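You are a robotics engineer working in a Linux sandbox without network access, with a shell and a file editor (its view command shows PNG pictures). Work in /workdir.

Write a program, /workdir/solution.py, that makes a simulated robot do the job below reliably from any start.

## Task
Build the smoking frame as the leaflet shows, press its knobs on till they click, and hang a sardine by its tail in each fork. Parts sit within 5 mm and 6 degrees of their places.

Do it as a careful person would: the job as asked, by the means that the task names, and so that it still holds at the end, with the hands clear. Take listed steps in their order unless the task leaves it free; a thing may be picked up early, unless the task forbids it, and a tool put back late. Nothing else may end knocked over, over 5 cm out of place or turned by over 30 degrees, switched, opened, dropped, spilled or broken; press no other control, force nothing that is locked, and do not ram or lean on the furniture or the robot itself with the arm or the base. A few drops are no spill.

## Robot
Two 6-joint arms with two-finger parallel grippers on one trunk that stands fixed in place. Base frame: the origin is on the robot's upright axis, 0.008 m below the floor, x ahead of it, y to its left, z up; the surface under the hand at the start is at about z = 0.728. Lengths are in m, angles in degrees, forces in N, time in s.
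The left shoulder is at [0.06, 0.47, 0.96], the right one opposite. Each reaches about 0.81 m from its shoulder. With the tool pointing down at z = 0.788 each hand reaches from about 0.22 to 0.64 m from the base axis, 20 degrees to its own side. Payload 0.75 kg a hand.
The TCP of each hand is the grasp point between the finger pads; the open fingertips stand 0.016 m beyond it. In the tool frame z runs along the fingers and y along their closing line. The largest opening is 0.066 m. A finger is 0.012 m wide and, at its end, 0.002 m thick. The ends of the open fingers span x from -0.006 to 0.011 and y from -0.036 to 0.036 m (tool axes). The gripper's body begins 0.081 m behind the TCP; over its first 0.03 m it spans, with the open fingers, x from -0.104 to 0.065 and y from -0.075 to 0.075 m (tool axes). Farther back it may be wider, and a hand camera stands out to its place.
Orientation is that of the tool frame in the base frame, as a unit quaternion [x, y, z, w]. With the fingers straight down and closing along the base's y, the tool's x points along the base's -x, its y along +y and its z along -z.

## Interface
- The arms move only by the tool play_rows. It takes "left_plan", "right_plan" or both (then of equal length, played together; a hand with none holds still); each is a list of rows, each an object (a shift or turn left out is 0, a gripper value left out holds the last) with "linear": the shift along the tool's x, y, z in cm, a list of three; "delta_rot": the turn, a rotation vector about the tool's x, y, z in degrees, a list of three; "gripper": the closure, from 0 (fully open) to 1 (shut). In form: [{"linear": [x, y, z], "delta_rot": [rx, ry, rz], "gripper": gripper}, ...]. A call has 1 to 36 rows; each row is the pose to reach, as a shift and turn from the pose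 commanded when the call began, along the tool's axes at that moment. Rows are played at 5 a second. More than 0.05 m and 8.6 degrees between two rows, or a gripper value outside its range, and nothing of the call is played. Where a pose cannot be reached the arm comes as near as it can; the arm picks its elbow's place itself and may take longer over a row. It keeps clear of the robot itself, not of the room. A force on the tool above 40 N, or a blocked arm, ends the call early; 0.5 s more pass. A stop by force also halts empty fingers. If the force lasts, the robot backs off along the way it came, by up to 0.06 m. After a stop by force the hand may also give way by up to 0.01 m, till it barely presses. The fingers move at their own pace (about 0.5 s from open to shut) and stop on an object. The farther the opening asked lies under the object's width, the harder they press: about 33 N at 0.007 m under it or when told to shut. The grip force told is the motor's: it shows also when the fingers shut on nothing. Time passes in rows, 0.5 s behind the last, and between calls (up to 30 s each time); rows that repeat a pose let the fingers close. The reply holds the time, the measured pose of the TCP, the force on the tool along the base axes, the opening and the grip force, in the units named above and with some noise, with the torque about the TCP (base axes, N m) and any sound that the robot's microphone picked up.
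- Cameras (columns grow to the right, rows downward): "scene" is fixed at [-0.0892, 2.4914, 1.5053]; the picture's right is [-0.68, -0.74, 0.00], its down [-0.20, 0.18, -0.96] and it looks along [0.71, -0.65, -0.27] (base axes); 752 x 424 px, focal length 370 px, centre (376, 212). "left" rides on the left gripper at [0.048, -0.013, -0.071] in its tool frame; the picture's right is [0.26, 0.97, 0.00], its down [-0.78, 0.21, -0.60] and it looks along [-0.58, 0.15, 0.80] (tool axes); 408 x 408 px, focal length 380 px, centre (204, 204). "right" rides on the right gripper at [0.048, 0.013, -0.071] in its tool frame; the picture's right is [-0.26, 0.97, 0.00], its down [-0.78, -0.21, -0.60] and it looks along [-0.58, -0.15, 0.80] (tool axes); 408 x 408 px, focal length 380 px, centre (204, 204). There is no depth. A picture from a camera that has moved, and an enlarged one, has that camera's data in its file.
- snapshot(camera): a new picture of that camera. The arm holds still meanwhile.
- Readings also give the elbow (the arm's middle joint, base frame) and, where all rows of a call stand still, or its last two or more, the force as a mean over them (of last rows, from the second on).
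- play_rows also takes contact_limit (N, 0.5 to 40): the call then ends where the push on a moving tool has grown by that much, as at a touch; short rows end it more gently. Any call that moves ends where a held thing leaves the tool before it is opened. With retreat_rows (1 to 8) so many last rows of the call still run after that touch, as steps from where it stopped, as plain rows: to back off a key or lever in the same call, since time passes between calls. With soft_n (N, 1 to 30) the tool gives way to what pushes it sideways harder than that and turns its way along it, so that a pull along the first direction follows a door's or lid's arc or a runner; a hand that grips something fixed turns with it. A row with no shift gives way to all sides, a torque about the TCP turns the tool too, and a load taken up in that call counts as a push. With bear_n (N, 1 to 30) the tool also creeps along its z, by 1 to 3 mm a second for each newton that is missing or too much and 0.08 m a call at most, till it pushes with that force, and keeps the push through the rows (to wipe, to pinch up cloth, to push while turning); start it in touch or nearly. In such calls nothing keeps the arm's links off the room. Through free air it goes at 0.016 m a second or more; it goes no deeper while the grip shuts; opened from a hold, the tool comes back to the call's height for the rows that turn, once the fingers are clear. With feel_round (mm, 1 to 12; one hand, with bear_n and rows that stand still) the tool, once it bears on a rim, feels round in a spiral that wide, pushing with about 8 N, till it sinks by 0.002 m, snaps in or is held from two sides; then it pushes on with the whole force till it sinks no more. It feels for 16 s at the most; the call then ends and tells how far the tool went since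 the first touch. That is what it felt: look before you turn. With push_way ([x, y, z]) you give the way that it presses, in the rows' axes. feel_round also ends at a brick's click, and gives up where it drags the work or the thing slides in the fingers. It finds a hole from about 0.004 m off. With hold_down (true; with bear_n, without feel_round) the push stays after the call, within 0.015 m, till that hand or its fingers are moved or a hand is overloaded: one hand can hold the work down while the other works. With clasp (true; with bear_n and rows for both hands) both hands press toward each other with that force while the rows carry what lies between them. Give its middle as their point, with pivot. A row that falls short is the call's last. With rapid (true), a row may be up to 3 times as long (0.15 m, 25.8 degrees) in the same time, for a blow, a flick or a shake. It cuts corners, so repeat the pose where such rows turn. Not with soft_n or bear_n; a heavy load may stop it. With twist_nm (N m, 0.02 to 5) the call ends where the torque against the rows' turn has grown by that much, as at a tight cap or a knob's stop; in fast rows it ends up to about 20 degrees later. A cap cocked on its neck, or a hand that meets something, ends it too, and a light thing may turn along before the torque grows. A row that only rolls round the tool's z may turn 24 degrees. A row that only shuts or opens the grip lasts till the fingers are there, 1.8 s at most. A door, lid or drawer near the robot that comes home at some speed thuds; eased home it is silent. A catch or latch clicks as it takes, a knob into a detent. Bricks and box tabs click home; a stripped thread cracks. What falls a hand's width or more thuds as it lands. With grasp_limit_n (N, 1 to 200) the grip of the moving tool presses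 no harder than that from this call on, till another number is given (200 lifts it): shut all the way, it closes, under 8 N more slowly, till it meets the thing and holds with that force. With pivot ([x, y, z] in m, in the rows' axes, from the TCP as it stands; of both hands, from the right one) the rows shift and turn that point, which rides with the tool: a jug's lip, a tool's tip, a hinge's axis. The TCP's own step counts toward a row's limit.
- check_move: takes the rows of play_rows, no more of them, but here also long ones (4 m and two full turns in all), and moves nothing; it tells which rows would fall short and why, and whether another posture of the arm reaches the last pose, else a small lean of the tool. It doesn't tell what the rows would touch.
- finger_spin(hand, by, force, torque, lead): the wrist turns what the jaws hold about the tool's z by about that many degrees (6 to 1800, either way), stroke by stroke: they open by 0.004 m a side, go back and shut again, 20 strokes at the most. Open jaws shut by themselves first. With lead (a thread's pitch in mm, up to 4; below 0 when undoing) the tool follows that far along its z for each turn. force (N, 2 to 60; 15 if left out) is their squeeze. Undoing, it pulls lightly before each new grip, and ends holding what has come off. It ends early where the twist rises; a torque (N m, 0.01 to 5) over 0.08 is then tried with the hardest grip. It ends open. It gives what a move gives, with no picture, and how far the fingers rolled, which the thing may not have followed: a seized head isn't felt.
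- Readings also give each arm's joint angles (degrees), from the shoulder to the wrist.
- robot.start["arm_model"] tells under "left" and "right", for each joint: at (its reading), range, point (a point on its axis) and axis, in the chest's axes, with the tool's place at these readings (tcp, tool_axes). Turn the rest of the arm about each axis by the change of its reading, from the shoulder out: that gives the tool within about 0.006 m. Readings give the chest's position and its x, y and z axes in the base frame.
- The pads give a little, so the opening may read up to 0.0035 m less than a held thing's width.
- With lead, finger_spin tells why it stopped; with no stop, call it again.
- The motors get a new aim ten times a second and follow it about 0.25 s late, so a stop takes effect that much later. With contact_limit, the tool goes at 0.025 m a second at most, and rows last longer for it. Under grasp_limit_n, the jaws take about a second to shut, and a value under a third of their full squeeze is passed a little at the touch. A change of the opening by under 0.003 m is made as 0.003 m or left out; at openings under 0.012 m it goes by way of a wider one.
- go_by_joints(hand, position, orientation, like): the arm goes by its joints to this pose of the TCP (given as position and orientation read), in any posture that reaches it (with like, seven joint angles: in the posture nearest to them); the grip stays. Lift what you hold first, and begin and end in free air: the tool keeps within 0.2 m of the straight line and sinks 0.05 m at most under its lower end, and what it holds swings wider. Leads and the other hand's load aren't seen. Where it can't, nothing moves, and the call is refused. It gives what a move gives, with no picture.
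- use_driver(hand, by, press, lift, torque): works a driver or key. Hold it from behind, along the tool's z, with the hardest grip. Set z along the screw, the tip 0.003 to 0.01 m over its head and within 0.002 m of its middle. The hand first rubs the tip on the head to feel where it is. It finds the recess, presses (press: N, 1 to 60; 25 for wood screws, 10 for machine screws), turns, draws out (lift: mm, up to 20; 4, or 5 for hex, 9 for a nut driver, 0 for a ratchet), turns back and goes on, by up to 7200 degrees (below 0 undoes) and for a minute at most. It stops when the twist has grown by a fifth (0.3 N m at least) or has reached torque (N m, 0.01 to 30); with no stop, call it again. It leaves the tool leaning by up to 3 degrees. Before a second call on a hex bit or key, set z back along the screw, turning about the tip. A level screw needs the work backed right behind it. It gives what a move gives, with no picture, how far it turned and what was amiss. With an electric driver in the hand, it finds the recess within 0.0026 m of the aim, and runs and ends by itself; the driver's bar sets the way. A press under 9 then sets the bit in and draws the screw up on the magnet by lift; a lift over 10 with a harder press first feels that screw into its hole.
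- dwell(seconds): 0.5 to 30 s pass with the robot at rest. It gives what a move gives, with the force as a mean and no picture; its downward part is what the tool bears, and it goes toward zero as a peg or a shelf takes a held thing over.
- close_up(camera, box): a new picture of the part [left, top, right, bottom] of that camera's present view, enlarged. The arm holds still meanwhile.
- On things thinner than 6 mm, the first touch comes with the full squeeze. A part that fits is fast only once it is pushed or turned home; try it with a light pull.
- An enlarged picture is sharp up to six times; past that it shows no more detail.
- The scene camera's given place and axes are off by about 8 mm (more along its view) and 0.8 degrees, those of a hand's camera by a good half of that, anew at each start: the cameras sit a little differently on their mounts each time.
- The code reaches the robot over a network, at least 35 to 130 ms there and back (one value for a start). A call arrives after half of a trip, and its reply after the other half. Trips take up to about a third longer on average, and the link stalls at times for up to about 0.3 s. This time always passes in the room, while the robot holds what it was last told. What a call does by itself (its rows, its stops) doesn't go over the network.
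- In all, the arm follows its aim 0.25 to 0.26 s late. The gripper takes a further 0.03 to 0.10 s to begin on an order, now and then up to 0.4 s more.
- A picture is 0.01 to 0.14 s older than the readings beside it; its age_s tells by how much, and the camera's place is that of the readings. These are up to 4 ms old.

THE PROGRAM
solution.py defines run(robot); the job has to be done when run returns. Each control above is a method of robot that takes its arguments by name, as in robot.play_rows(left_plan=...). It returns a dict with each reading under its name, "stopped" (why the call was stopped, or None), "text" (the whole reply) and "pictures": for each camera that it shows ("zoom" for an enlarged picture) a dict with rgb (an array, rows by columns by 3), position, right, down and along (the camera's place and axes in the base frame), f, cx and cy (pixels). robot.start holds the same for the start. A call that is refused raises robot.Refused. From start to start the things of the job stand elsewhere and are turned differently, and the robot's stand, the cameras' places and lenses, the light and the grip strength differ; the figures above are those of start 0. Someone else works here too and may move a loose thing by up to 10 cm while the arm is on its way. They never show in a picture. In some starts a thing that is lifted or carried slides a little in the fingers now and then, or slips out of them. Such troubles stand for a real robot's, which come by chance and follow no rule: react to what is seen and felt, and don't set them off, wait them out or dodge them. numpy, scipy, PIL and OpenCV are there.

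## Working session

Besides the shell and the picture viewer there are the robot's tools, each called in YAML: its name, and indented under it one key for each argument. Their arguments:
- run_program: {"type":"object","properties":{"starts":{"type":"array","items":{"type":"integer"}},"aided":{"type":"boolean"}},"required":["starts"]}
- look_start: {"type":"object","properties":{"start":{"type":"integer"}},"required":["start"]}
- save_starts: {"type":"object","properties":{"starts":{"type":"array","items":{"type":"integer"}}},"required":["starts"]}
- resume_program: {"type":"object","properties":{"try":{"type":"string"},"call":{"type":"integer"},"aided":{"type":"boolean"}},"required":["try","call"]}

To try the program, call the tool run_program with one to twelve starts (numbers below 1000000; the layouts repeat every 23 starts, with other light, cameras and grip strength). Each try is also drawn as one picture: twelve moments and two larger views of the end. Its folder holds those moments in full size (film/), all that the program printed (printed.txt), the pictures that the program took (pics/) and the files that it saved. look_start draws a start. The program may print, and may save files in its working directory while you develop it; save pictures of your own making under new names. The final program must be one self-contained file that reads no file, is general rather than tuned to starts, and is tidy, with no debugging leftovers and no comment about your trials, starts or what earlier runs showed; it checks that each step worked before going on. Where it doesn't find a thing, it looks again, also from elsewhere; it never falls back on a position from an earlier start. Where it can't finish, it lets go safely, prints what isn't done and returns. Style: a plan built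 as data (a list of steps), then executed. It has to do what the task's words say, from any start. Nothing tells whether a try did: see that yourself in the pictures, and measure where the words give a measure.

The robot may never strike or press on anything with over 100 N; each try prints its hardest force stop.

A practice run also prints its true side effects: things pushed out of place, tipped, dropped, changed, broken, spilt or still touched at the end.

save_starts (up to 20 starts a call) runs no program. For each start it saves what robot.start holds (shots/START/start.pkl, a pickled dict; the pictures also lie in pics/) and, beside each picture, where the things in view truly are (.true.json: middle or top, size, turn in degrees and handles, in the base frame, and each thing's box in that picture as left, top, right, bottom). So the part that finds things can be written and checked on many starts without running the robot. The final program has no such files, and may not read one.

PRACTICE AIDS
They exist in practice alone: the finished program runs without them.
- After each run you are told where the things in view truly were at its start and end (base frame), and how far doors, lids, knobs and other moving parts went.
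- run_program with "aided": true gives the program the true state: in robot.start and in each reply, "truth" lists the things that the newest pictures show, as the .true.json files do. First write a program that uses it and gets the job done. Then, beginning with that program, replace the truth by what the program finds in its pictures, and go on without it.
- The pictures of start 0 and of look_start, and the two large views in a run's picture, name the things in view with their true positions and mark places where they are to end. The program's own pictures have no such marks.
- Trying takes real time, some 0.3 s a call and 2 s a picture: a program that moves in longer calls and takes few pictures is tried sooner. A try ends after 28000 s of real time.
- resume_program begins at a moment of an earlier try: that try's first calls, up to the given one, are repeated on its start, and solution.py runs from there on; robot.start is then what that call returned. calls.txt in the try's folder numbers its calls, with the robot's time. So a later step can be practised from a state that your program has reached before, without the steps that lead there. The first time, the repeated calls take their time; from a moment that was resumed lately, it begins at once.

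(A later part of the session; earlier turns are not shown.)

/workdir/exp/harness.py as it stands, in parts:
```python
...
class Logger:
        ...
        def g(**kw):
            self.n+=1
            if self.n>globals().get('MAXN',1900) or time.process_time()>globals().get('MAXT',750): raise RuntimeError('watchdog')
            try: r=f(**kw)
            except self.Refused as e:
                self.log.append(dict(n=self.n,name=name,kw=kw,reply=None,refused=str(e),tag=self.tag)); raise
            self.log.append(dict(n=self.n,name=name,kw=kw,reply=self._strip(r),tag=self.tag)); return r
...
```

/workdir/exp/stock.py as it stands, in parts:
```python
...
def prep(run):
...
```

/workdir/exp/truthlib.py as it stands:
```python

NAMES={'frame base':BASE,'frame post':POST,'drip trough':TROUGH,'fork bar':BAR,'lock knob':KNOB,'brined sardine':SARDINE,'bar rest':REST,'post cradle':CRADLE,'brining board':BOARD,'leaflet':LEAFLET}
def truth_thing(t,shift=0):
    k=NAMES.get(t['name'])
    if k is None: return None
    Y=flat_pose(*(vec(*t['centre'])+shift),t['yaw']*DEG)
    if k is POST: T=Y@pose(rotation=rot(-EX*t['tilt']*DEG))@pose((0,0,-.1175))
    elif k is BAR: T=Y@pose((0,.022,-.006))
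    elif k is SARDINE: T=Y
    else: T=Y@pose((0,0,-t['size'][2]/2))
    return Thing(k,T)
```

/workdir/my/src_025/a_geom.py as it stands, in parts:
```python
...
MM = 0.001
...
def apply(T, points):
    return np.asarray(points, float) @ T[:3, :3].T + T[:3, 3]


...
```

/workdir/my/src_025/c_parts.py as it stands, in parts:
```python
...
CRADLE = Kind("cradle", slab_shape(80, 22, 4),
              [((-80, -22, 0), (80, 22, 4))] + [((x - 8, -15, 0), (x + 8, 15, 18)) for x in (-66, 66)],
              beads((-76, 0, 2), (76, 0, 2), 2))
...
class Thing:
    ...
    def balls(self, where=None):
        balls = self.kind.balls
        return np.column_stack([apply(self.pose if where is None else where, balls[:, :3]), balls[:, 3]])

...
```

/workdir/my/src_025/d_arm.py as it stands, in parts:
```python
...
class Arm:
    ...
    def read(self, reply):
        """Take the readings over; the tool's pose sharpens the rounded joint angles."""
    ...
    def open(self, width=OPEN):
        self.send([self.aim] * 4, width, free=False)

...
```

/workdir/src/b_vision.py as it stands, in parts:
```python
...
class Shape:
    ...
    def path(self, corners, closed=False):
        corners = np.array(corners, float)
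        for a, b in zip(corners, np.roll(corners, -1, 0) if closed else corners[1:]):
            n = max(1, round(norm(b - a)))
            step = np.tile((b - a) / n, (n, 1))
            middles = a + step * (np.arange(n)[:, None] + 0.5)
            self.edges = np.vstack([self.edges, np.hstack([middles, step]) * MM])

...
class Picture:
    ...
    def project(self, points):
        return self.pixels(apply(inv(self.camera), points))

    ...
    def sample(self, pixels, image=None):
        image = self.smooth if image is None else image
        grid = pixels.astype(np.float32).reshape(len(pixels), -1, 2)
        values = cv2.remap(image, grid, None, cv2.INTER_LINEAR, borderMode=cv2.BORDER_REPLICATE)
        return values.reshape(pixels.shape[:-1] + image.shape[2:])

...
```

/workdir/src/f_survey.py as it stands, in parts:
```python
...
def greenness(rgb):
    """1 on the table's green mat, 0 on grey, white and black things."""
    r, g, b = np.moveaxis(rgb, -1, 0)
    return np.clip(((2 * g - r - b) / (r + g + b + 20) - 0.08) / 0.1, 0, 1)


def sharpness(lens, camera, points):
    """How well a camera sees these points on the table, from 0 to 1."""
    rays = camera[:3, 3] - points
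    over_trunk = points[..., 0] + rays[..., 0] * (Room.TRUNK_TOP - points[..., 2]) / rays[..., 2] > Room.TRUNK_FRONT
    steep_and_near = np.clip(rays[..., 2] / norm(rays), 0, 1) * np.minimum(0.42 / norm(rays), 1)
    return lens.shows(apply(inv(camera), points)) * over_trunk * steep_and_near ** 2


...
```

```bash
cd /workdir; tail -qn1 runs/026*/out.txt | tr '\n' ' '; cat > exp/t52.py <<'E'
exec(open('/workdir/exp/stock.py').read().split("def one")[0])
def one(run):
    L,P,T=prep(run);out={}
    mats=[np.median(p.rgb.max(2)[g]) for p in P for g in [greenness(p.smooth)>.99] if g.mean()>.1]
    m=np.median(mats)
    for t in T:
        if not len(t.kind.balls): continue
        X=t.balls()[:,:3] if t.kind is not CRADLE else apply(t.pose,np.array([(x,y,4) for x in range(-70,71,20) for y in(-15,15)])*MM)
        views=sorted(P,key=lambda p:-sharpness(p,p.camera,X).mean())[:5]
        v=np.concatenate([p.sample(p.project(X)).max(1)[sharpness(p,p.camera,X)>0] for p in views])
        out.setdefault(t.kind.name,[]).append(f'{np.median(v)/m:.2f}')
    return f'{run} {min(mats):.0f}-{max(mats):.0f} '+' | '.join(k[:4]+' '+' '.join(sorted(out[k])[::max(1,len(out[k])-1)]) for k in sorted(out))
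import multiprocessing as mp
rs=[os.path.basename(os.path.dirname(r)) for a in sys.argv[1:] for r in sorted(glob.glob(f'runs/{a}*/log.pkl'))]
with mp.Pool(2,maxtasksperchild=1) as p:
    for r in p.imap(one,rs): print(r,flush=True)
E
python3 exp/t52.py 024 025 026
```

```text
MB 250 20.882913647 MB 250 20.664104504 MB 251 21.102367936 MB 250 20.732889134 MB 249 21.624258208 MB 250 20.480023971 MB 251 20.535442417 MB 250 20.83738848 MB 251 20.777606985 MB 251 20.757987143 MB 250 20.483381752 MB 250 20.70417502 024_start1 105-143 base 0.85 | boar 1.26 1.31 | crad 0.27 0.38 | fork 1.31 | knob 0.35 0.43 | post 0.99 1.27 | sard 0.95 1.24 | trou 1.10 1.20
024_start13 123-167 base 0.76 | boar 1.45 1.58 | crad 0.30 0.35 | fork 1.07 | knob 0.35 0.40 | post 1.06 1.15 | sard 1.08 1.22 | trou 0.91 0.95
024_start18 121-143 base 0.79 | boar 1.41 1.49 | crad 0.32 0.33 | fork 1.08 | knob 0.34 0.36 | post 0.86 1.06 | sard 0.81 1.18 | trou 0.86 0.99
024_start49 131-166 base 0.77 | boar 1.41 1.51 | crad 0.30 0.38 | fork 1.10 | knob 0.34 0.39 | post 0.56 0.61 | sard 0.72 1.32 | trou 0.99 1.00
024_start5 139-184 base 0.82 | boar 1.34 1.39 | crad 0.32 0.37 | fork 0.98 | knob 0.31 0.41 | post 0.59 0.93 | sard 0.92 1.25 | trou 0.91 0.97
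024_start7 138-174 base 0.75 | boar 1.31 1.38 | crad 0.32 0.33 | fork 0.92 | knob 0.35 0.35 | post 0.85 0.91 | sard 0.71 1.19 | trou 0.84 0.93
024_start9 132-158 base 0.74 | boar 1.36 1.40 | crad 0.31 0.31 | fork 0.94 | knob 0.38 0.40 | post 0.73 0.86 | sard 0.72 1.10 | trou 0.89 0.96
025_start15 123-158 base 0.82 | boar 1.54 1.54 | crad 0.32 0.33 | fork 1.05 | knob 0.38 0.39 | post 1.16 1.20 | sard 0.66 1.14 | trou 0.97 0.99
025_start18 121-143 base 0.77 | boar 1.41 1.49 | crad 0.32 0.33 | fork 1.04 | knob 0.35 0.36 | post 0.73 1.04 | sard 0.81 1.17 | trou 0.83 0.98
025_start22 100-128 base 0.77 | boar 1.27 1.53 | crad 0.33 0.35 | fork 1.02 | knob 0.34 0.37 | post 0.98 1.26 | sard 0.91 1.24 | trou 0.86 1.00
025_start49 130-167 base 0.88 | boar 1.43 1.51 | crad 0.33 0.40 | fork 1.13 | knob 0.38 0.39 | post 0.59 0.60 | sard 0.74 1.37 | trou 0.96 0.99
026_start0 109-155 base 0.87 | boar 1.35 1.48 | crad 0.30 0.31 | fork 0.93 | knob 0.31 0.39 | post 0.66 1.02 | sard 1.05 1.34 | trou 0.89 0.98
026_start10 121-156 base 0.78 | boar 1.23 1.48 | crad 0.28 0.36 | fork 1.07 | knob 0.32 0.40 | post 0.97 1.22 | sard 0.93 1.23 | trou 0.98 1.07
026_start11 111-138 base 0.90 | boar 1.49 1.57 | crad 0.34 0.37 | fork 1.15 | knob 0.39 0.40 | post 1.10 1.26 | sard 1.13 1.29 | trou 1.00 1.03
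026_start12 130-162 base 0.86 | boar 1.38 1.58 | crad 0.31 0.31 | fork 0.99 | knob 0.35 0.38 | post 0.66 0.96 | sard 0.87 1.23 | trou 0.82 0.95
026_start16 105-139 base 0.77 | boar 1.47 1.59 | crad 0.35 0.38 | fork 1.38 | knob 0.41 0.42 | post 1.05 1.30 | sard 0.81 1.23 | trou 1.10 1.12
026_start17 128-172 base 0.79 | boar 1.44 1.56 | crad 0.31 0.34 | fork 1.04 | knob 0.35 0.38 | post 1.01 1.11 | sard 0.99 1.23 | trou 0.92 1.03
026_start20 104-152 base 0.77 | boar 1.40 1.60 | crad 0.29 0.35 | fork 1.09 | knob 0.34 0.41 | post 0.64 1.15 | sard 0.69 1.20 | trou 0.96 0.97
026_start21 97-146 base 0.81 | boar 1.42 1.42 | crad 0.39 0.40 | fork 1.28 | knob 0.33 0.44 | post 1.17 1.32 | sard 1.08 1.38 | trou 1.06 1.15
026_start3 132-173 base 0.85 | boar 1.37 1.38 | crad 0.31 0.33 | fork 0.95 | knob 0.34 0.39 | post 0.50 0.85 | sard 0.68 1.31 | trou 0.82 0.95
026_start4 111-143 base 0.82 | boar 1.36 1.59 | crad 0.31 0.34 | fork 1.00 | knob 0.35 0.39 | post 1.12 1.17 | sard 0.94 1.17 | trou 1.00 1.05
026_start6 138-185 base 0.77 | boar 1.31 1.36 | crad 0.30 0.35 | fork 0.95 | knob 0.33 0.35 | post 0.92 1.11 | sard 1.06 1.13 | trou 0.92 1.02
026_start8 116-171 base 0.80 | boar 1.23 1.60 | crad 0.28 0.38 | fork 0.97 | knob 0.34 0.45 | post 0.94 1.19 | sard 1.04 1.49 | trou 0.83 1.16
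```

```bash
cd /workdir && wc -l src/*.py && cat build.sh && cat src/a_geom.py src/b_vision.py
```

```text
   193 src/a_geom.py
   371 src/b_vision.py
   291 src/c_parts.py
   364 src/d_arm.py
   158 src/e_room.py
   341 src/f_survey.py
   194 src/g_eyes.py
   229 src/h_steps.py
   225 src/i_plan.py
   318 src/j_work.py
  2684 total
#!/bin/bash
cd /workdir; cat src/[a-y]_*.py exp/truthlib.py exp/dbg.py $1 exp/harness.py > solution.py; python3 -m py_compile solution.py
import collections
import contextlib
import copy
import functools
import itertools
import math
import re

import cv2
import numpy as np
from scipy import linalg, ndimage, optimize
from scipy.spatial import ConvexHull
from scipy.spatial.distance import cdist
from scipy.spatial.transform import Rotation

# ---------------------------------------------------------------------------
# Geometry: poses are 4 x 4 matrices, lengths are metres, angles are radians
# ---------------------------------------------------------------------------

MM = 0.001
DEG = math.pi / 180
EX, EY, EZ = np.eye(3)


def vec(*values):
    return np.array(values, float)


def norm(v):
    return np.linalg.norm(v, axis=-1)


def unit(v):
    v = np.asarray(v, float)
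    return v / np.maximum(np.linalg.norm(v, axis=-1, keepdims=True), 1e-12)


def wrap(angle, period=2 * math.pi):
    return (angle + period / 2) % period - period / 2


def rot(vector):
    return cv2.Rodrigues(np.asarray(vector, float))[0]


def rotvec(matrix):
    return Rotation.from_matrix(matrix[:3, :3]).as_rotvec()


def pose(position=(0, 0, 0), rotation=None):
    T = np.eye(4)
    T[:3, 3] = position
    if rotation is not None:
        T[:3, :3] = rotation
    return T


def flat_pose(x, y, z, yaw):
    return pose((x, y, z), rot(EZ * yaw))


def offset(x=0, y=0, z=0):
    """A shift given in millimetres."""
    return pose(vec(x, y, z) * MM)


def spin(axis, degrees):
    return pose(rotation=rot(axis * degrees * DEG))


def yaw_of(T):
    return math.atan2(T[1, 0], T[0, 0])


def inv(T):
    return pose(-T[:3, :3].T @ T[:3, 3], T[:3, :3].T)


def apply(T, points):
    return np.asarray(points, float) @ T[:3, :3].T + T[:3, 3]


def shifted(T, shift):
    return pose(T[:3, 3] + shift, T[:3, :3])


def turned(T, turn, about):
    R = rot(turn)
    return pose(about + R @ (T[:3, 3] - about), R @ T[:3, :3])


def axes_zy(z, y):
    """The rotation with this z axis whose y axis is nearest to the given one."""
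    z = unit(z)
    x = unit(np.cross(y, z))
    return np.column_stack([x, np.cross(z, x), z])


def gap(A, B):
    """Distance and angle between two poses."""
    return norm(A[:3, 3] - B[:3, 3]), norm(rotvec(A[:3, :3].T @ B[:3, :3]))


def between(A, B, t):
    turn = rotvec(A[:3, :3].T @ B[:3, :3])
    return pose(A[:3, 3] + t * (B[:3, 3] - A[:3, 3]), A[:3, :3] @ rot(t * turn))


def twist(x):
    return pose(x[:3], rot(x[3:6]))


def slopes(function, x, sigma):
    """The change of a function for one sigma of each unknown."""
    base = function(x)
    return np.column_stack([(function(x + d) - base) / 1e-3 for d in np.diag(sigma) * 1e-3])


def filled(postures):
    """The postures with more between them, a degree apart at most."""
    return np.array(postures[:1] + [q for a, b in zip(postures, postures[1:])
                                    for q in np.linspace(a, b, 2 + int(np.abs(b - a).max() / DEG))[1:]])


class Kinematics:
    """A six-joint arm with a spherical wrist, measured from the robot's arm model."""

    JOINTS = [0, 1, 3, 4, 5, 6]

    def __init__(self, model, chest):
        points = np.array(model["point"]) + chest
        self.shoulder, self.stand = points[1], np.eye(3)
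        self.sign = math.copysign(1, model["axis"][0][2])
        self.limits = np.array(model["range"])[self.JOINTS] * DEG
        at = np.array(model["at"])[self.JOINTS] * DEG
        upper = rot(-EZ * self.sign * at[0]) @ (points[3] - points[1])
        self.crank = math.atan2(upper[0], upper[2]) - at[1]
        self.upper, self.fore, self.aside = norm(upper), norm(points[5] - points[3]), 0.0
        self.hand = norm(np.array(model["tcp"]) + chest - points[5])

    def altered(self, shift, lean, links):
        """This arm with its shoulder shifted and leant, and its links changed."""
        arm = copy.copy(self)
        arm.shoulder, arm.stand = self.shoulder + shift, rot((*lean, 0))
        arm.upper, arm.fore, arm.aside = links + (self.upper, self.fore, self.aside)
        return arm

    def chain(self, q):
        """The tool's pose, and a point on and the direction of each joint's axis."""
        s = self.sign
        waist = self.stand @ rot(EZ * s * q[0])
        lean = q[1] + self.crank
        elbow = self.shoulder + waist @ (math.sin(lean) * self.upper, self.aside, math.cos(lean) * self.upper)
        fore = waist @ rot(EY * (q[1] + q[2])) @ rot(EZ * s * q[3])
        wrist = elbow + fore[:, 2] * self.fore
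        tool = fore @ rot(EY * q[4]) @ rot(EZ * s * q[5])
        points = np.array([self.shoulder, self.shoulder, elbow, wrist, wrist, wrist])
        axes = np.array([s * waist[:, 2], waist[:, 1], waist[:, 1], s * fore[:, 2], fore[:, 1], s * tool[:, 2]])
        return pose(wrist + tool[:, 2] * self.hand, tool), points, axes

    def forward(self, q):
        return self.chain(q)[0]

    def jacobian(self, q):
        T, points, axes = self.chain(q)
        return np.hstack([np.cross(axes, T[:3, 3] - points), axes]).T

    def solutions(self, T, margin=4 * DEG):
        """The postures that reach the pose with this margin to every joint's end."""
        w = (T[:3, 3] - T[:3, 2] * self.hand - self.shoulder) @ self.stand
        out = math.sqrt(max(w[0] ** 2 + w[1] ** 2 - self.aside ** 2, 0))
        bend = (out ** 2 + w[2] ** 2 - self.upper ** 2 - self.fore ** 2) / (2 * self.upper * self.fore)
        if abs(bend) > math.cos(10 * DEG + 2 * margin):
            return []
        bend = math.acos(bend)
        waist = math.atan2(w[1], w[0]) - math.atan2(self.aside, out)
        lean = math.atan2(out, w[2]) - math.atan2(self.fore * math.sin(bend), self.upper + self.fore * math.cos(bend))
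        R = (self.stand @ rot(EZ * waist) @ rot(EY * (lean + bend))).T @ T[:3, :3]
        found = []
        for flip in (1, -1):
            q = vec(self.sign * waist, lean - self.crank, bend + self.crank,
                    self.sign * math.atan2(flip * R[1, 2], flip * R[0, 2]),
                    flip * math.acos(min(1.0, max(-1.0, R[2, 2]))),
                    self.sign * math.atan2(flip * R[2, 1], -flip * R[2, 0]))
            if self.slack(q) >= margin:
                found.append(q)
        return found

    def nearest(self, T, like, margin=4 * DEG):
        return min(self.solutions(T, margin), key=lambda q: np.abs(q - like).sum(), default=None)

    def slack(self, q):
        return min((q - self.limits[:, 0]).min(), (self.limits[:, 1] - q).min())


# ---------------------------------------------------------------------------
# Vision: shapes are fitted to the edges in pictures
# ---------------------------------------------------------------------------

class Shape:
    """A rigid thing as sharp edges, round bodies and convex solids; built in millimetres."""

    def __init__(self):
        self.edges = np.zeros((0, 6))
        self.rounds = np.zeros((0, 13))
        self.solids = []

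    def path(self, corners, closed=False):
        corners = np.array(corners, float)
        for a, b in zip(corners, np.roll(corners, -1, 0) if closed else corners[1:]):
            n = max(1, round(norm(b - a)))
            step = np.tile((b - a) / n, (n, 1))
            middles = a + step * (np.arange(n)[:, None] + 0.5)
            self.edges = np.vstack([self.edges, np.hstack([middles, step]) * MM])

    def solid(self, corners):
        corners = np.array(corners, float).reshape(-1, 3) * MM
        hull = ConvexHull(corners)
        self.solids.append((corners[hull.vertices], np.unique(hull.equations.round(6), axis=0)))

    def box(self, low, high):
        self.solid(list(itertools.product(*zip(low, high))))

    @staticmethod
    def circle(centre, radius, axis=EZ, count=48):
        R = axes_zy(axis, EY if abs(unit(axis)[1]) < 0.9 else EX)
        t = np.arange(count)[:, None] * 2 * math.pi / count
        return np.asarray(centre, float) + radius * (np.cos(t) * R[:, 0] + np.sin(t) * R[:, 1])

    def ring(self, centre, radius, axis=EZ):
        self.path(self.circle(centre, radius, axis), closed=True)

    def cone(self, a, b, radius_a, radius_b, flat=1.0):
        """A round body from a to b; flat squeezes it along z."""
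        a, b = vec(*a), vec(*b)
        R = axes_zy(b - a, EY if abs(unit(b - a)[1]) < 0.9 else EX)
        u, v = R[:, 0] * flat, R[:, 1]
        n = max(1, round(norm(b - a)))
        t = (np.arange(n)[:, None] + 0.5) / n
        r = radius_a + t * (radius_b - radius_a)
        rows = np.hstack([a + t * (b - a), r * u, r * v, np.tile((b - a) / n, (n, 1))]) * MM
        self.rounds = np.vstack([self.rounds, np.hstack([rows, (radius_b - radius_a) / n / r])])
        t = np.arange(10)[:, None] * math.pi / 5
        rim = np.cos(t) * u + np.sin(t) * v
        self.solid([a + radius_a * rim, b + radius_b * rim])

    def turned(self, profile, rings, at=(0, 0)):
        """A body turned about z from its radii and heights; rings names the corners that show as edges."""
        for (radius_a, a), (radius_b, b) in zip(profile, profile[1:]):
            if a != b:
                self.cone((*at, a), (*at, b), radius_a, radius_b)
        for k in rings:
            self.ring((*at, profile[k][1]), profile[k][0])

    def add(self, other, T):
        """Take in another shape that stands in this pose."""
        def moved(rows):
            ways = rows[:, 3:].reshape(-1, rows.shape[1] // 3 - 1, 3) @ T[:3, :3].T
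            return np.hstack([apply(T, rows[:, :3]), *ways.swapaxes(0, 1)])
        self.edges = np.vstack([self.edges, moved(other.edges)])
        self.rounds = np.vstack([self.rounds, np.hstack([moved(other.rounds[:, :12]), other.rounds[:, 12:]])])
        self.solids += [(apply(T, corners), planes @ inv(T)) for corners, planes in other.solids]

    def outline(self, eye):
        """Points and steps along all edges and silhouettes, as seen from the eye."""
        c, u, v, step, growth = np.split(self.rounds, [3, 6, 9, 12], axis=1)
        a, b, w = (((eye - c) * d).sum(1) / (d * d).sum(1) for d in (u, v, step))
        cosine = (1 + growth[:, 0] * w) / np.maximum(np.hypot(a, b), 1e-9)
        parts = [self.edges]
        for side in (1, -1):
            t = (np.arctan2(b, a) + side * np.arccos(np.clip(cosine, -1, 1)))[:, None]
            out = np.cos(t) * u + np.sin(t) * v
            parts.append(np.hstack([c + out, step + growth * out])[np.abs(cosine) < 0.97])
        rows = np.vstack(parts)
        return rows[:, :3], rows[:, 3:]

    def hides(self, eye, points, margin=-0.2 * MM):
        """Which of the points the solids, grown by the margin, hide from the eye."""
        hidden, rays = np.zeros(len(points), bool), unit(points - eye)
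        for corners, planes in self.solids:
            toward = unit(corners.mean(0) - eye)
            if (rays @ toward).max() < (unit(corners - eye) @ toward).min() - 0.002:
                continue
            start = planes[:, :3] @ eye + planes[:, 3] - margin
            rate = (points - eye) @ planes[:, :3].T + 1e-12
            t = -start / rate
            enter = np.where(rate < 0, t, 0).max(1)
            leave = np.where(rate > 0, t, 1).min(1)
            hidden |= np.maximum(enter, 0) < np.minimum(leave, 1)
        return hidden


def edge_filter(angle):
    """The slope across an edge whose normal has this angle, smoothed along the edge."""
    v, u = np.mgrid[-5:6, -5:6]
    across, along = u * math.cos(angle) + v * math.sin(angle), v * math.cos(angle) - u * math.sin(angle)
    kernel = across * np.exp(-0.5 * ((across / 0.7) ** 2 + (along / 2.0) ** 2))
    return (kernel / (kernel * across).sum()).astype(np.float32)


EDGE_FILTERS = [edge_filter(k * math.pi / 12) for k in range(12)]


class Picture:
    """A picture with its lens, its camera's estimated pose and what stands in the way in it."""

    def __init__(self, data, camera):
        self.rgb = np.asarray(data["rgb"])
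        self.f = data["f"]
        self.centre = vec(data["cx"], data["cy"]) - 0.5
        self.size = vec(*self.rgb.shape[1::-1])
        self.camera, self.wobble = camera, 0.11 * DEG
        self.screens, self.opening = [], None

    @property
    @functools.lru_cache(6)
    def smooth(self):
        return cv2.GaussianBlur(self.rgb.astype(np.float32), (0, 0), 0.7)

    def pixels(self, points):
        """Where points given in the camera's frame show."""
        return points[..., :2] / np.maximum(points[..., 2:], 1e-4) * self.f + self.centre

    def project(self, points):
        return self.pixels(apply(inv(self.camera), points))

    def rays(self, pixels):
        flat = (np.asarray(pixels, float) - self.centre) / self.f
        return np.concatenate([flat, np.ones_like(flat[..., :1])], -1) @ self.camera[:3, :3].T

    def on_plane(self, pixels, z):
        rays = self.rays(pixels)
        return self.camera[:3, 3] + rays * (z - self.camera[2, 3]) / rays[..., 2:]

    def inside(self, pixels, border=3):
        return np.all((pixels >= border) & (pixels <= self.size - 1 - border), axis=-1)

    def sample(self, pixels, image=None):
        image = self.smooth if image is None else image
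        grid = pixels.astype(np.float32).reshape(len(pixels), -1, 2)
        values = cv2.remap(image, grid, None, cv2.INTER_LINEAR, borderMode=cv2.BORDER_REPLICATE)
        return values.reshape(pixels.shape[:-1] + image.shape[2:])

    def open_view(self):
        """1 where neither the fingers nor anything else known stands before the camera."""
        mask = np.ones(self.rgb.shape[:2], np.uint8)
        for shape, T, _ in self.screens:
            for corners, _ in shape.solids:
                seen = apply(T, corners)
                if seen[:, 2].max() > 0.01:
                    pixels = self.pixels(np.maximum(seen, (-9, -9, 0.005)))
                    cv2.fillConvexPoly(mask, cv2.convexHull(pixels.round().astype(np.int32)), 0)
        return cv2.erode(mask, np.ones((11, 11)))

    def shows(self, points):
        """Which points, given in the camera's frame, lie in the open part of the view."""
        if self.opening is None:
            self.opening = self.open_view()
        pixels = self.pixels(points)
        return self.inside(pixels) & (points[..., 2] > 0.03) & (self.sample(pixels, self.opening) > 0)

    def swing(self, point, shift):
        """The turn about the camera that moves a point in its frame by so many pixels."""
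        return rot(np.cross(unit(point), unit(point / point[2] + np.r_[shift, 0] / self.f)))

    def faint(self):
        """The slope of the faintest edge that stands out of this picture's grain."""
        slope = norm(cv2.filter2D(self.smooth, -1, EDGE_FILTERS[0]))
        return max(2.0, 4.0 * np.median(slope[self.smooth.max(2) > np.percentile(self.smooth.max(2), 50) - 1]))

    def ridges(self):
        """For twelve directions of a normal, how clearly an edge runs through each pixel (0 to 255)."""
        slope = [norm(cv2.filter2D(self.smooth, -1, kernel)) for kernel in EDGE_FILTERS]
        ridges = []
        for k, here in enumerate(slope):
            u, v = math.cos(k * math.pi / 12), math.sin(k * math.pi / 12)
            beside = [cv2.warpAffine(here, np.array([[1, 0, s * u], [0, 1, s * v]]), here.shape[::-1]) for s in (1, -1)]
            clear = np.maximum(here - 1.5 * slope[k - 6], 0) * (here >= np.maximum(*beside))
            ridges.append(255 * clear ** 2 / (clear ** 2 + self.faint ** 2))
        return np.array(ridges, np.uint8)

    def edge_maps(self, blur):
        """The ridges, spread over so many pixels (0 to 1)."""
        disc = cv2.getStructuringElement(cv2.MORPH_ELLIPSE, (2 * blur + 1,) * 2)
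        return np.array([cv2.GaussianBlur(cv2.dilate(r, disc), (0, 0), 0.6 * blur) for r in self.ridges], np.float32) / 255


class Sighting:
    """A shape in a picture; place(x) is its pose in the camera's frame for the unknowns x."""

    def __init__(self, picture, shape, place, others=()):
        self.picture, self.shape, self.place = picture, shape, place
        self.screens = picture.screens + [(other, inv(picture.camera) @ T, 0.6 * MM) for other, T in others]

    def pick(self, x, spacing=3.0):
        """Choose evenly spaced visible points of the outline."""
        picture, T = self.picture, self.place(x)
        points, steps = self.shape.outline(inv(T)[:3, 3])
        seen = apply(T, points)
        at = picture.pixels(seen)
        along = picture.pixels(apply(T, points + steps)) - at
        length = norm(along) * (picture.inside(at) & (seen[:, 2] > 0.02))
        spacing = max(spacing, length.sum() / 900)
        keep = np.flatnonzero(np.diff(np.floor(np.cumsum(length) / spacing), prepend=0) > 0)
        for shape, S, margin in [(self.shape, T, -0.2 * MM)] + self.screens:
            if len(keep):
                keep = keep[~shape.hides(inv(S)[:3, 3], apply(inv(S), seen[keep]), margin)]
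        self.points, self.at, self.along = points[keep], at[keep], unit(along[keep])
        self.normal = self.along[:, ::-1] * (1, -1)

    def measure(self, x, reach):
        """Find the edges that cross the outline's normals within reach pixels."""
        self.pick(x)
        if not len(self.points):
            self.offsets = self.strength = np.zeros((0, 1))
            return
        s = np.arange(-reach - 1, reach + 1.1, 0.5)
        grid = (self.at[:, None, None] + s[None, :, None, None] * self.normal[:, None, None]
                + vec(-2.6, -1.3, 0, 1.3, 2.6)[None, None, :, None] * self.along[:, None, None])
        colours = self.picture.sample(grid)
        profile = colours.mean(2)
        slope = norm(profile[:, 2:] - profile[:, :-2])
        sideways = norm(colours[:, 2:-2, 3:].mean(2) - colours[:, 2:-2, :2].mean(2)) / 4
        before, here, after = slope[:, :-2], slope[:, 1:-1], slope[:, 2:]
        clear = np.maximum(here - sideways, 0) * ((here >= before) & (here > after))
        strength = clear ** 2 / (clear ** 2 + (1.3 * self.picture.faint) ** 2)
        offsets = s[2:-2] + 0.25 * np.clip((after - before) / (2 * here - before - after + 1e-6), -1, 1)
        best = np.argsort(-strength, axis=1)[:, :6]
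        self.offsets = np.take_along_axis(offsets, best, 1)
        self.strength = np.take_along_axis(strength, best, 1)

    def directions(self):
        """Which of the twelve edge maps belongs to each point."""
        return np.round(np.arctan2(self.normal[:, 1], self.normal[:, 0]) * 12 / math.pi).astype(int) % 12

    def travel(self, x):
        """How far each point has moved along its normal since it was picked."""
        return ((self.picture.pixels(apply(self.place(x), self.points)) - self.at) * self.normal).sum(1)

    def support(self, x, width=1.0):
        """For each point, how well an edge of the picture agrees with it (0 to 1)."""
        miss = self.offsets - self.travel(x)[:, None]
        return (self.strength * np.exp(-0.5 * (miss / width) ** 2)).max(1)


def slide(sightings, x, reach, blur=2):
    """The shift in pixels that best lays the outlines of one picture on its edges, and its score."""
    maps = sightings[0].picture.edge_maps(blur)
    height, width = maps.shape[1:]
    total, count = np.zeros((2 * reach + 1,) * 2, np.float32), 0
    for s in sightings:
        s.pick(x, 2.0 + blur)
        bins = s.directions()
        for (u, v), k in zip(np.round(s.at).astype(int) - reach, bins):
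            patch = maps[k, max(v, 0):min(v + len(total), height), max(u, 0):min(u + len(total), width)]
            total[max(-v, 0):max(-v, 0) + patch.shape[0], max(-u, 0):max(-u, 0) + patch.shape[1]] += patch
        count += len(bins)
    v, u = np.unravel_index(total.argmax(), total.shape)
    return vec(u - reach, v - reach), total.max() / max(count, 1)


def refine(sightings, x, sigma, widths=(4, 2.5, 1.5, 1.0, 0.7)):
    """Pull the outlines onto the nearest edges; the unknowns are expected within sigma of zero."""
    x, sigma = np.array(x, float), np.asarray(sigma, float)
    for width in widths:
        for s in sightings:
            s.measure(x, int(2.5 * width + 2))
        rates = [slopes(s.travel, x, sigma) for s in sightings]
        for _ in range(4):
            H, g = np.eye(len(x)), -x / sigma
            for s, J in zip(sightings, rates):
                miss = s.offsets - s.travel(x)[:, None]
                odds = s.strength * np.exp(-0.5 * (miss / width) ** 2)
                share = odds / (odds.sum(1, keepdims=True) + 0.15) * 0.3 / width ** 2
                H += J.T @ (J * share.sum(1)[:, None])
                g += J.T @ (share * miss).sum(1)
            x = x + np.linalg.solve(H, g) * sigma
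    return x, H / np.outer(sigma, sigma)


class Fit:
    """Where pictures show a shape that is expected within sigma (mm, degrees, in a frame) of a guess.

    The unknowns are a twist in that frame and a slight turn of the camera at each of its stands.
    """

    def __init__(self, shape, pictures, guess, frame, sigma, others=()):
        self.frame, self.local, self.wobble = frame, inv(frame) @ guess, pictures[0].wobble
        self.sigma = np.maximum(sigma, 0.01) * np.repeat((MM, DEG), 3)
        first = [next(k for k, other in enumerate(pictures) if max(gap(other.camera, p.camera)) < 0.003) for p in pictures]
        self.stands = dict(zip(pictures, np.unique(first, return_inverse=True)[1]))
        self.sightings = [Sighting(p, shape, functools.partial(self.place, p, inv(p.camera)), others) for p in pictures]
        self.x = np.zeros(6 + 2 * len(set(first)))
        self.search()
        self.x, _ = refine(self.sightings, self.x, np.r_[self.sigma, np.full(len(self.x) - 6, self.wobble)], (2.0, 1.3, 0.9))
        self.pose = frame @ twist(self.x) @ self.local
        agreed = [s.support(self.x, 1.5) for s in self.sightings]
        self.scores = [a.sum() / (len(a) + 10) for a in agreed]
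        self.score = self.weakest(np.concatenate(agreed))

    def weakest(self, agreed):
        """The share of agreeing points among those that fix the shape along its worst direction."""
        across = np.vstack([unit(np.cross(s.picture.rays(s.at), s.picture.rays(s.at + s.along))) for s in self.sightings])
        shares = linalg.eigvalsh(across.T * agreed @ across + 2.4 * np.eye(3), across.T @ across + 3 * np.eye(3))
        return min(shares[0], agreed.sum() / (len(agreed) + 15))

    def turn(self, picture, x):
        k = 6 + 2 * self.stands[picture]
        return pose(rotation=rot((x[k], x[k + 1], 0)))

    def place(self, picture, to_camera, x):
        return self.turn(picture, x) @ to_camera @ self.frame @ twist(x) @ self.local

    def anchor(self, known):
        """Move the pictures' cameras so that the shape shows in its known pose; other things are then measured against it."""
        for picture in self.stands:
            picture.camera = known @ inv(self.pose) @ picture.camera @ inv(self.turn(picture, self.x))
            picture.wobble = 0.01 * DEG

    def search(self, count=2500):
        """Sample twists from coarse to fine for the one that lays the outlines best on the edges."""
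        rng, sigma = np.random.default_rng(0), self.sigma
        views, stiffness = [], np.zeros((6, 6))
        for s in self.sightings:
            s.pick(self.x)
            use = np.arange(0, len(s.points), 1 + len(s.points) // 160)
            if len(use) > 3:
                points = apply(self.local, s.points[use])
                views.append((s.picture, inv(s.picture.camera) @ self.frame, points, s.directions()[use]))
                J = slopes(lambda x: apply(twist(x), points).ravel(), np.zeros(6), sigma)
                stiffness += J.T @ J / len(points) / len(self.sightings)

        if not views:
            return

        def agreement(picture, edges, seen, directions):
            u, v = np.moveaxis(np.clip(picture.pixels(seen) + 0.5, 0, picture.size - 1).astype(int), -1, 0)
            return edges[directions, v, u].sum(1)

        samples = rng.normal(size=(2 * count, 6)) * rng.uniform(0.2, 1.8, (2 * count, 1))
        coarsest = np.clip(0.22 * math.sqrt(np.linalg.eigvalsh(stiffness)[-1]), 0.8 * MM, 4 * MM)
        for blur in np.geomspace(coarsest, 0.5 * MM, 3):
            maps = [p.edge_maps(max(1, round(blur * p.f / apply(T, points)[:, 2].mean()))) for p, T, points, _ in views]
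            stray = np.linalg.cholesky(np.linalg.inv(stiffness / blur ** 2 + 4 * np.eye(6)))
            for _ in range(3):
                turns = Rotation.from_rotvec(samples[:, 3:] * sigma[3:]).as_matrix()
                scores = -0.5 * (samples ** 2).sum(1)
                for (p, T, points, directions), edges in zip(views, maps):
                    seen = points @ (T[:3, :3] @ turns).transpose(0, 2, 1) + apply(T, samples[:, :3] * sigma[:3])[:, None]
                    scores += agreement(p, edges, seen, directions)
                elite = samples[np.argsort(-scores)[:count // 25]]
                steps = rng.normal(size=(count, 6)) * np.where(rng.random((count, 6)) < 0.12, 4, 0.6)
                samples = np.vstack([elite, np.repeat(elite, 25, 0) + steps @ stray.T])
        self.x[:6] = samples[0] * sigma
        wobbles = np.array(list(itertools.product(np.linspace(-3, 3, 25), repeat=2)))
        turns = Rotation.from_rotvec(np.pad(wobbles, ((0, 0), (0, 1))) * self.wobble).as_matrix()
        for stand in set(self.stands.values()):
            scores = -1.5 * (wobbles ** 2).sum(1)
            for (p, T, points, directions), edges in zip(views, maps):
                if self.stands[p] == stand:
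                    scores += agreement(p, edges, apply(T @ twist(self.x), points) @ turns.transpose(0, 2, 1), directions)
            self.x[6 + 2 * stand:8 + 2 * stand] = wobbles[scores.argmax()] * self.wobble
```

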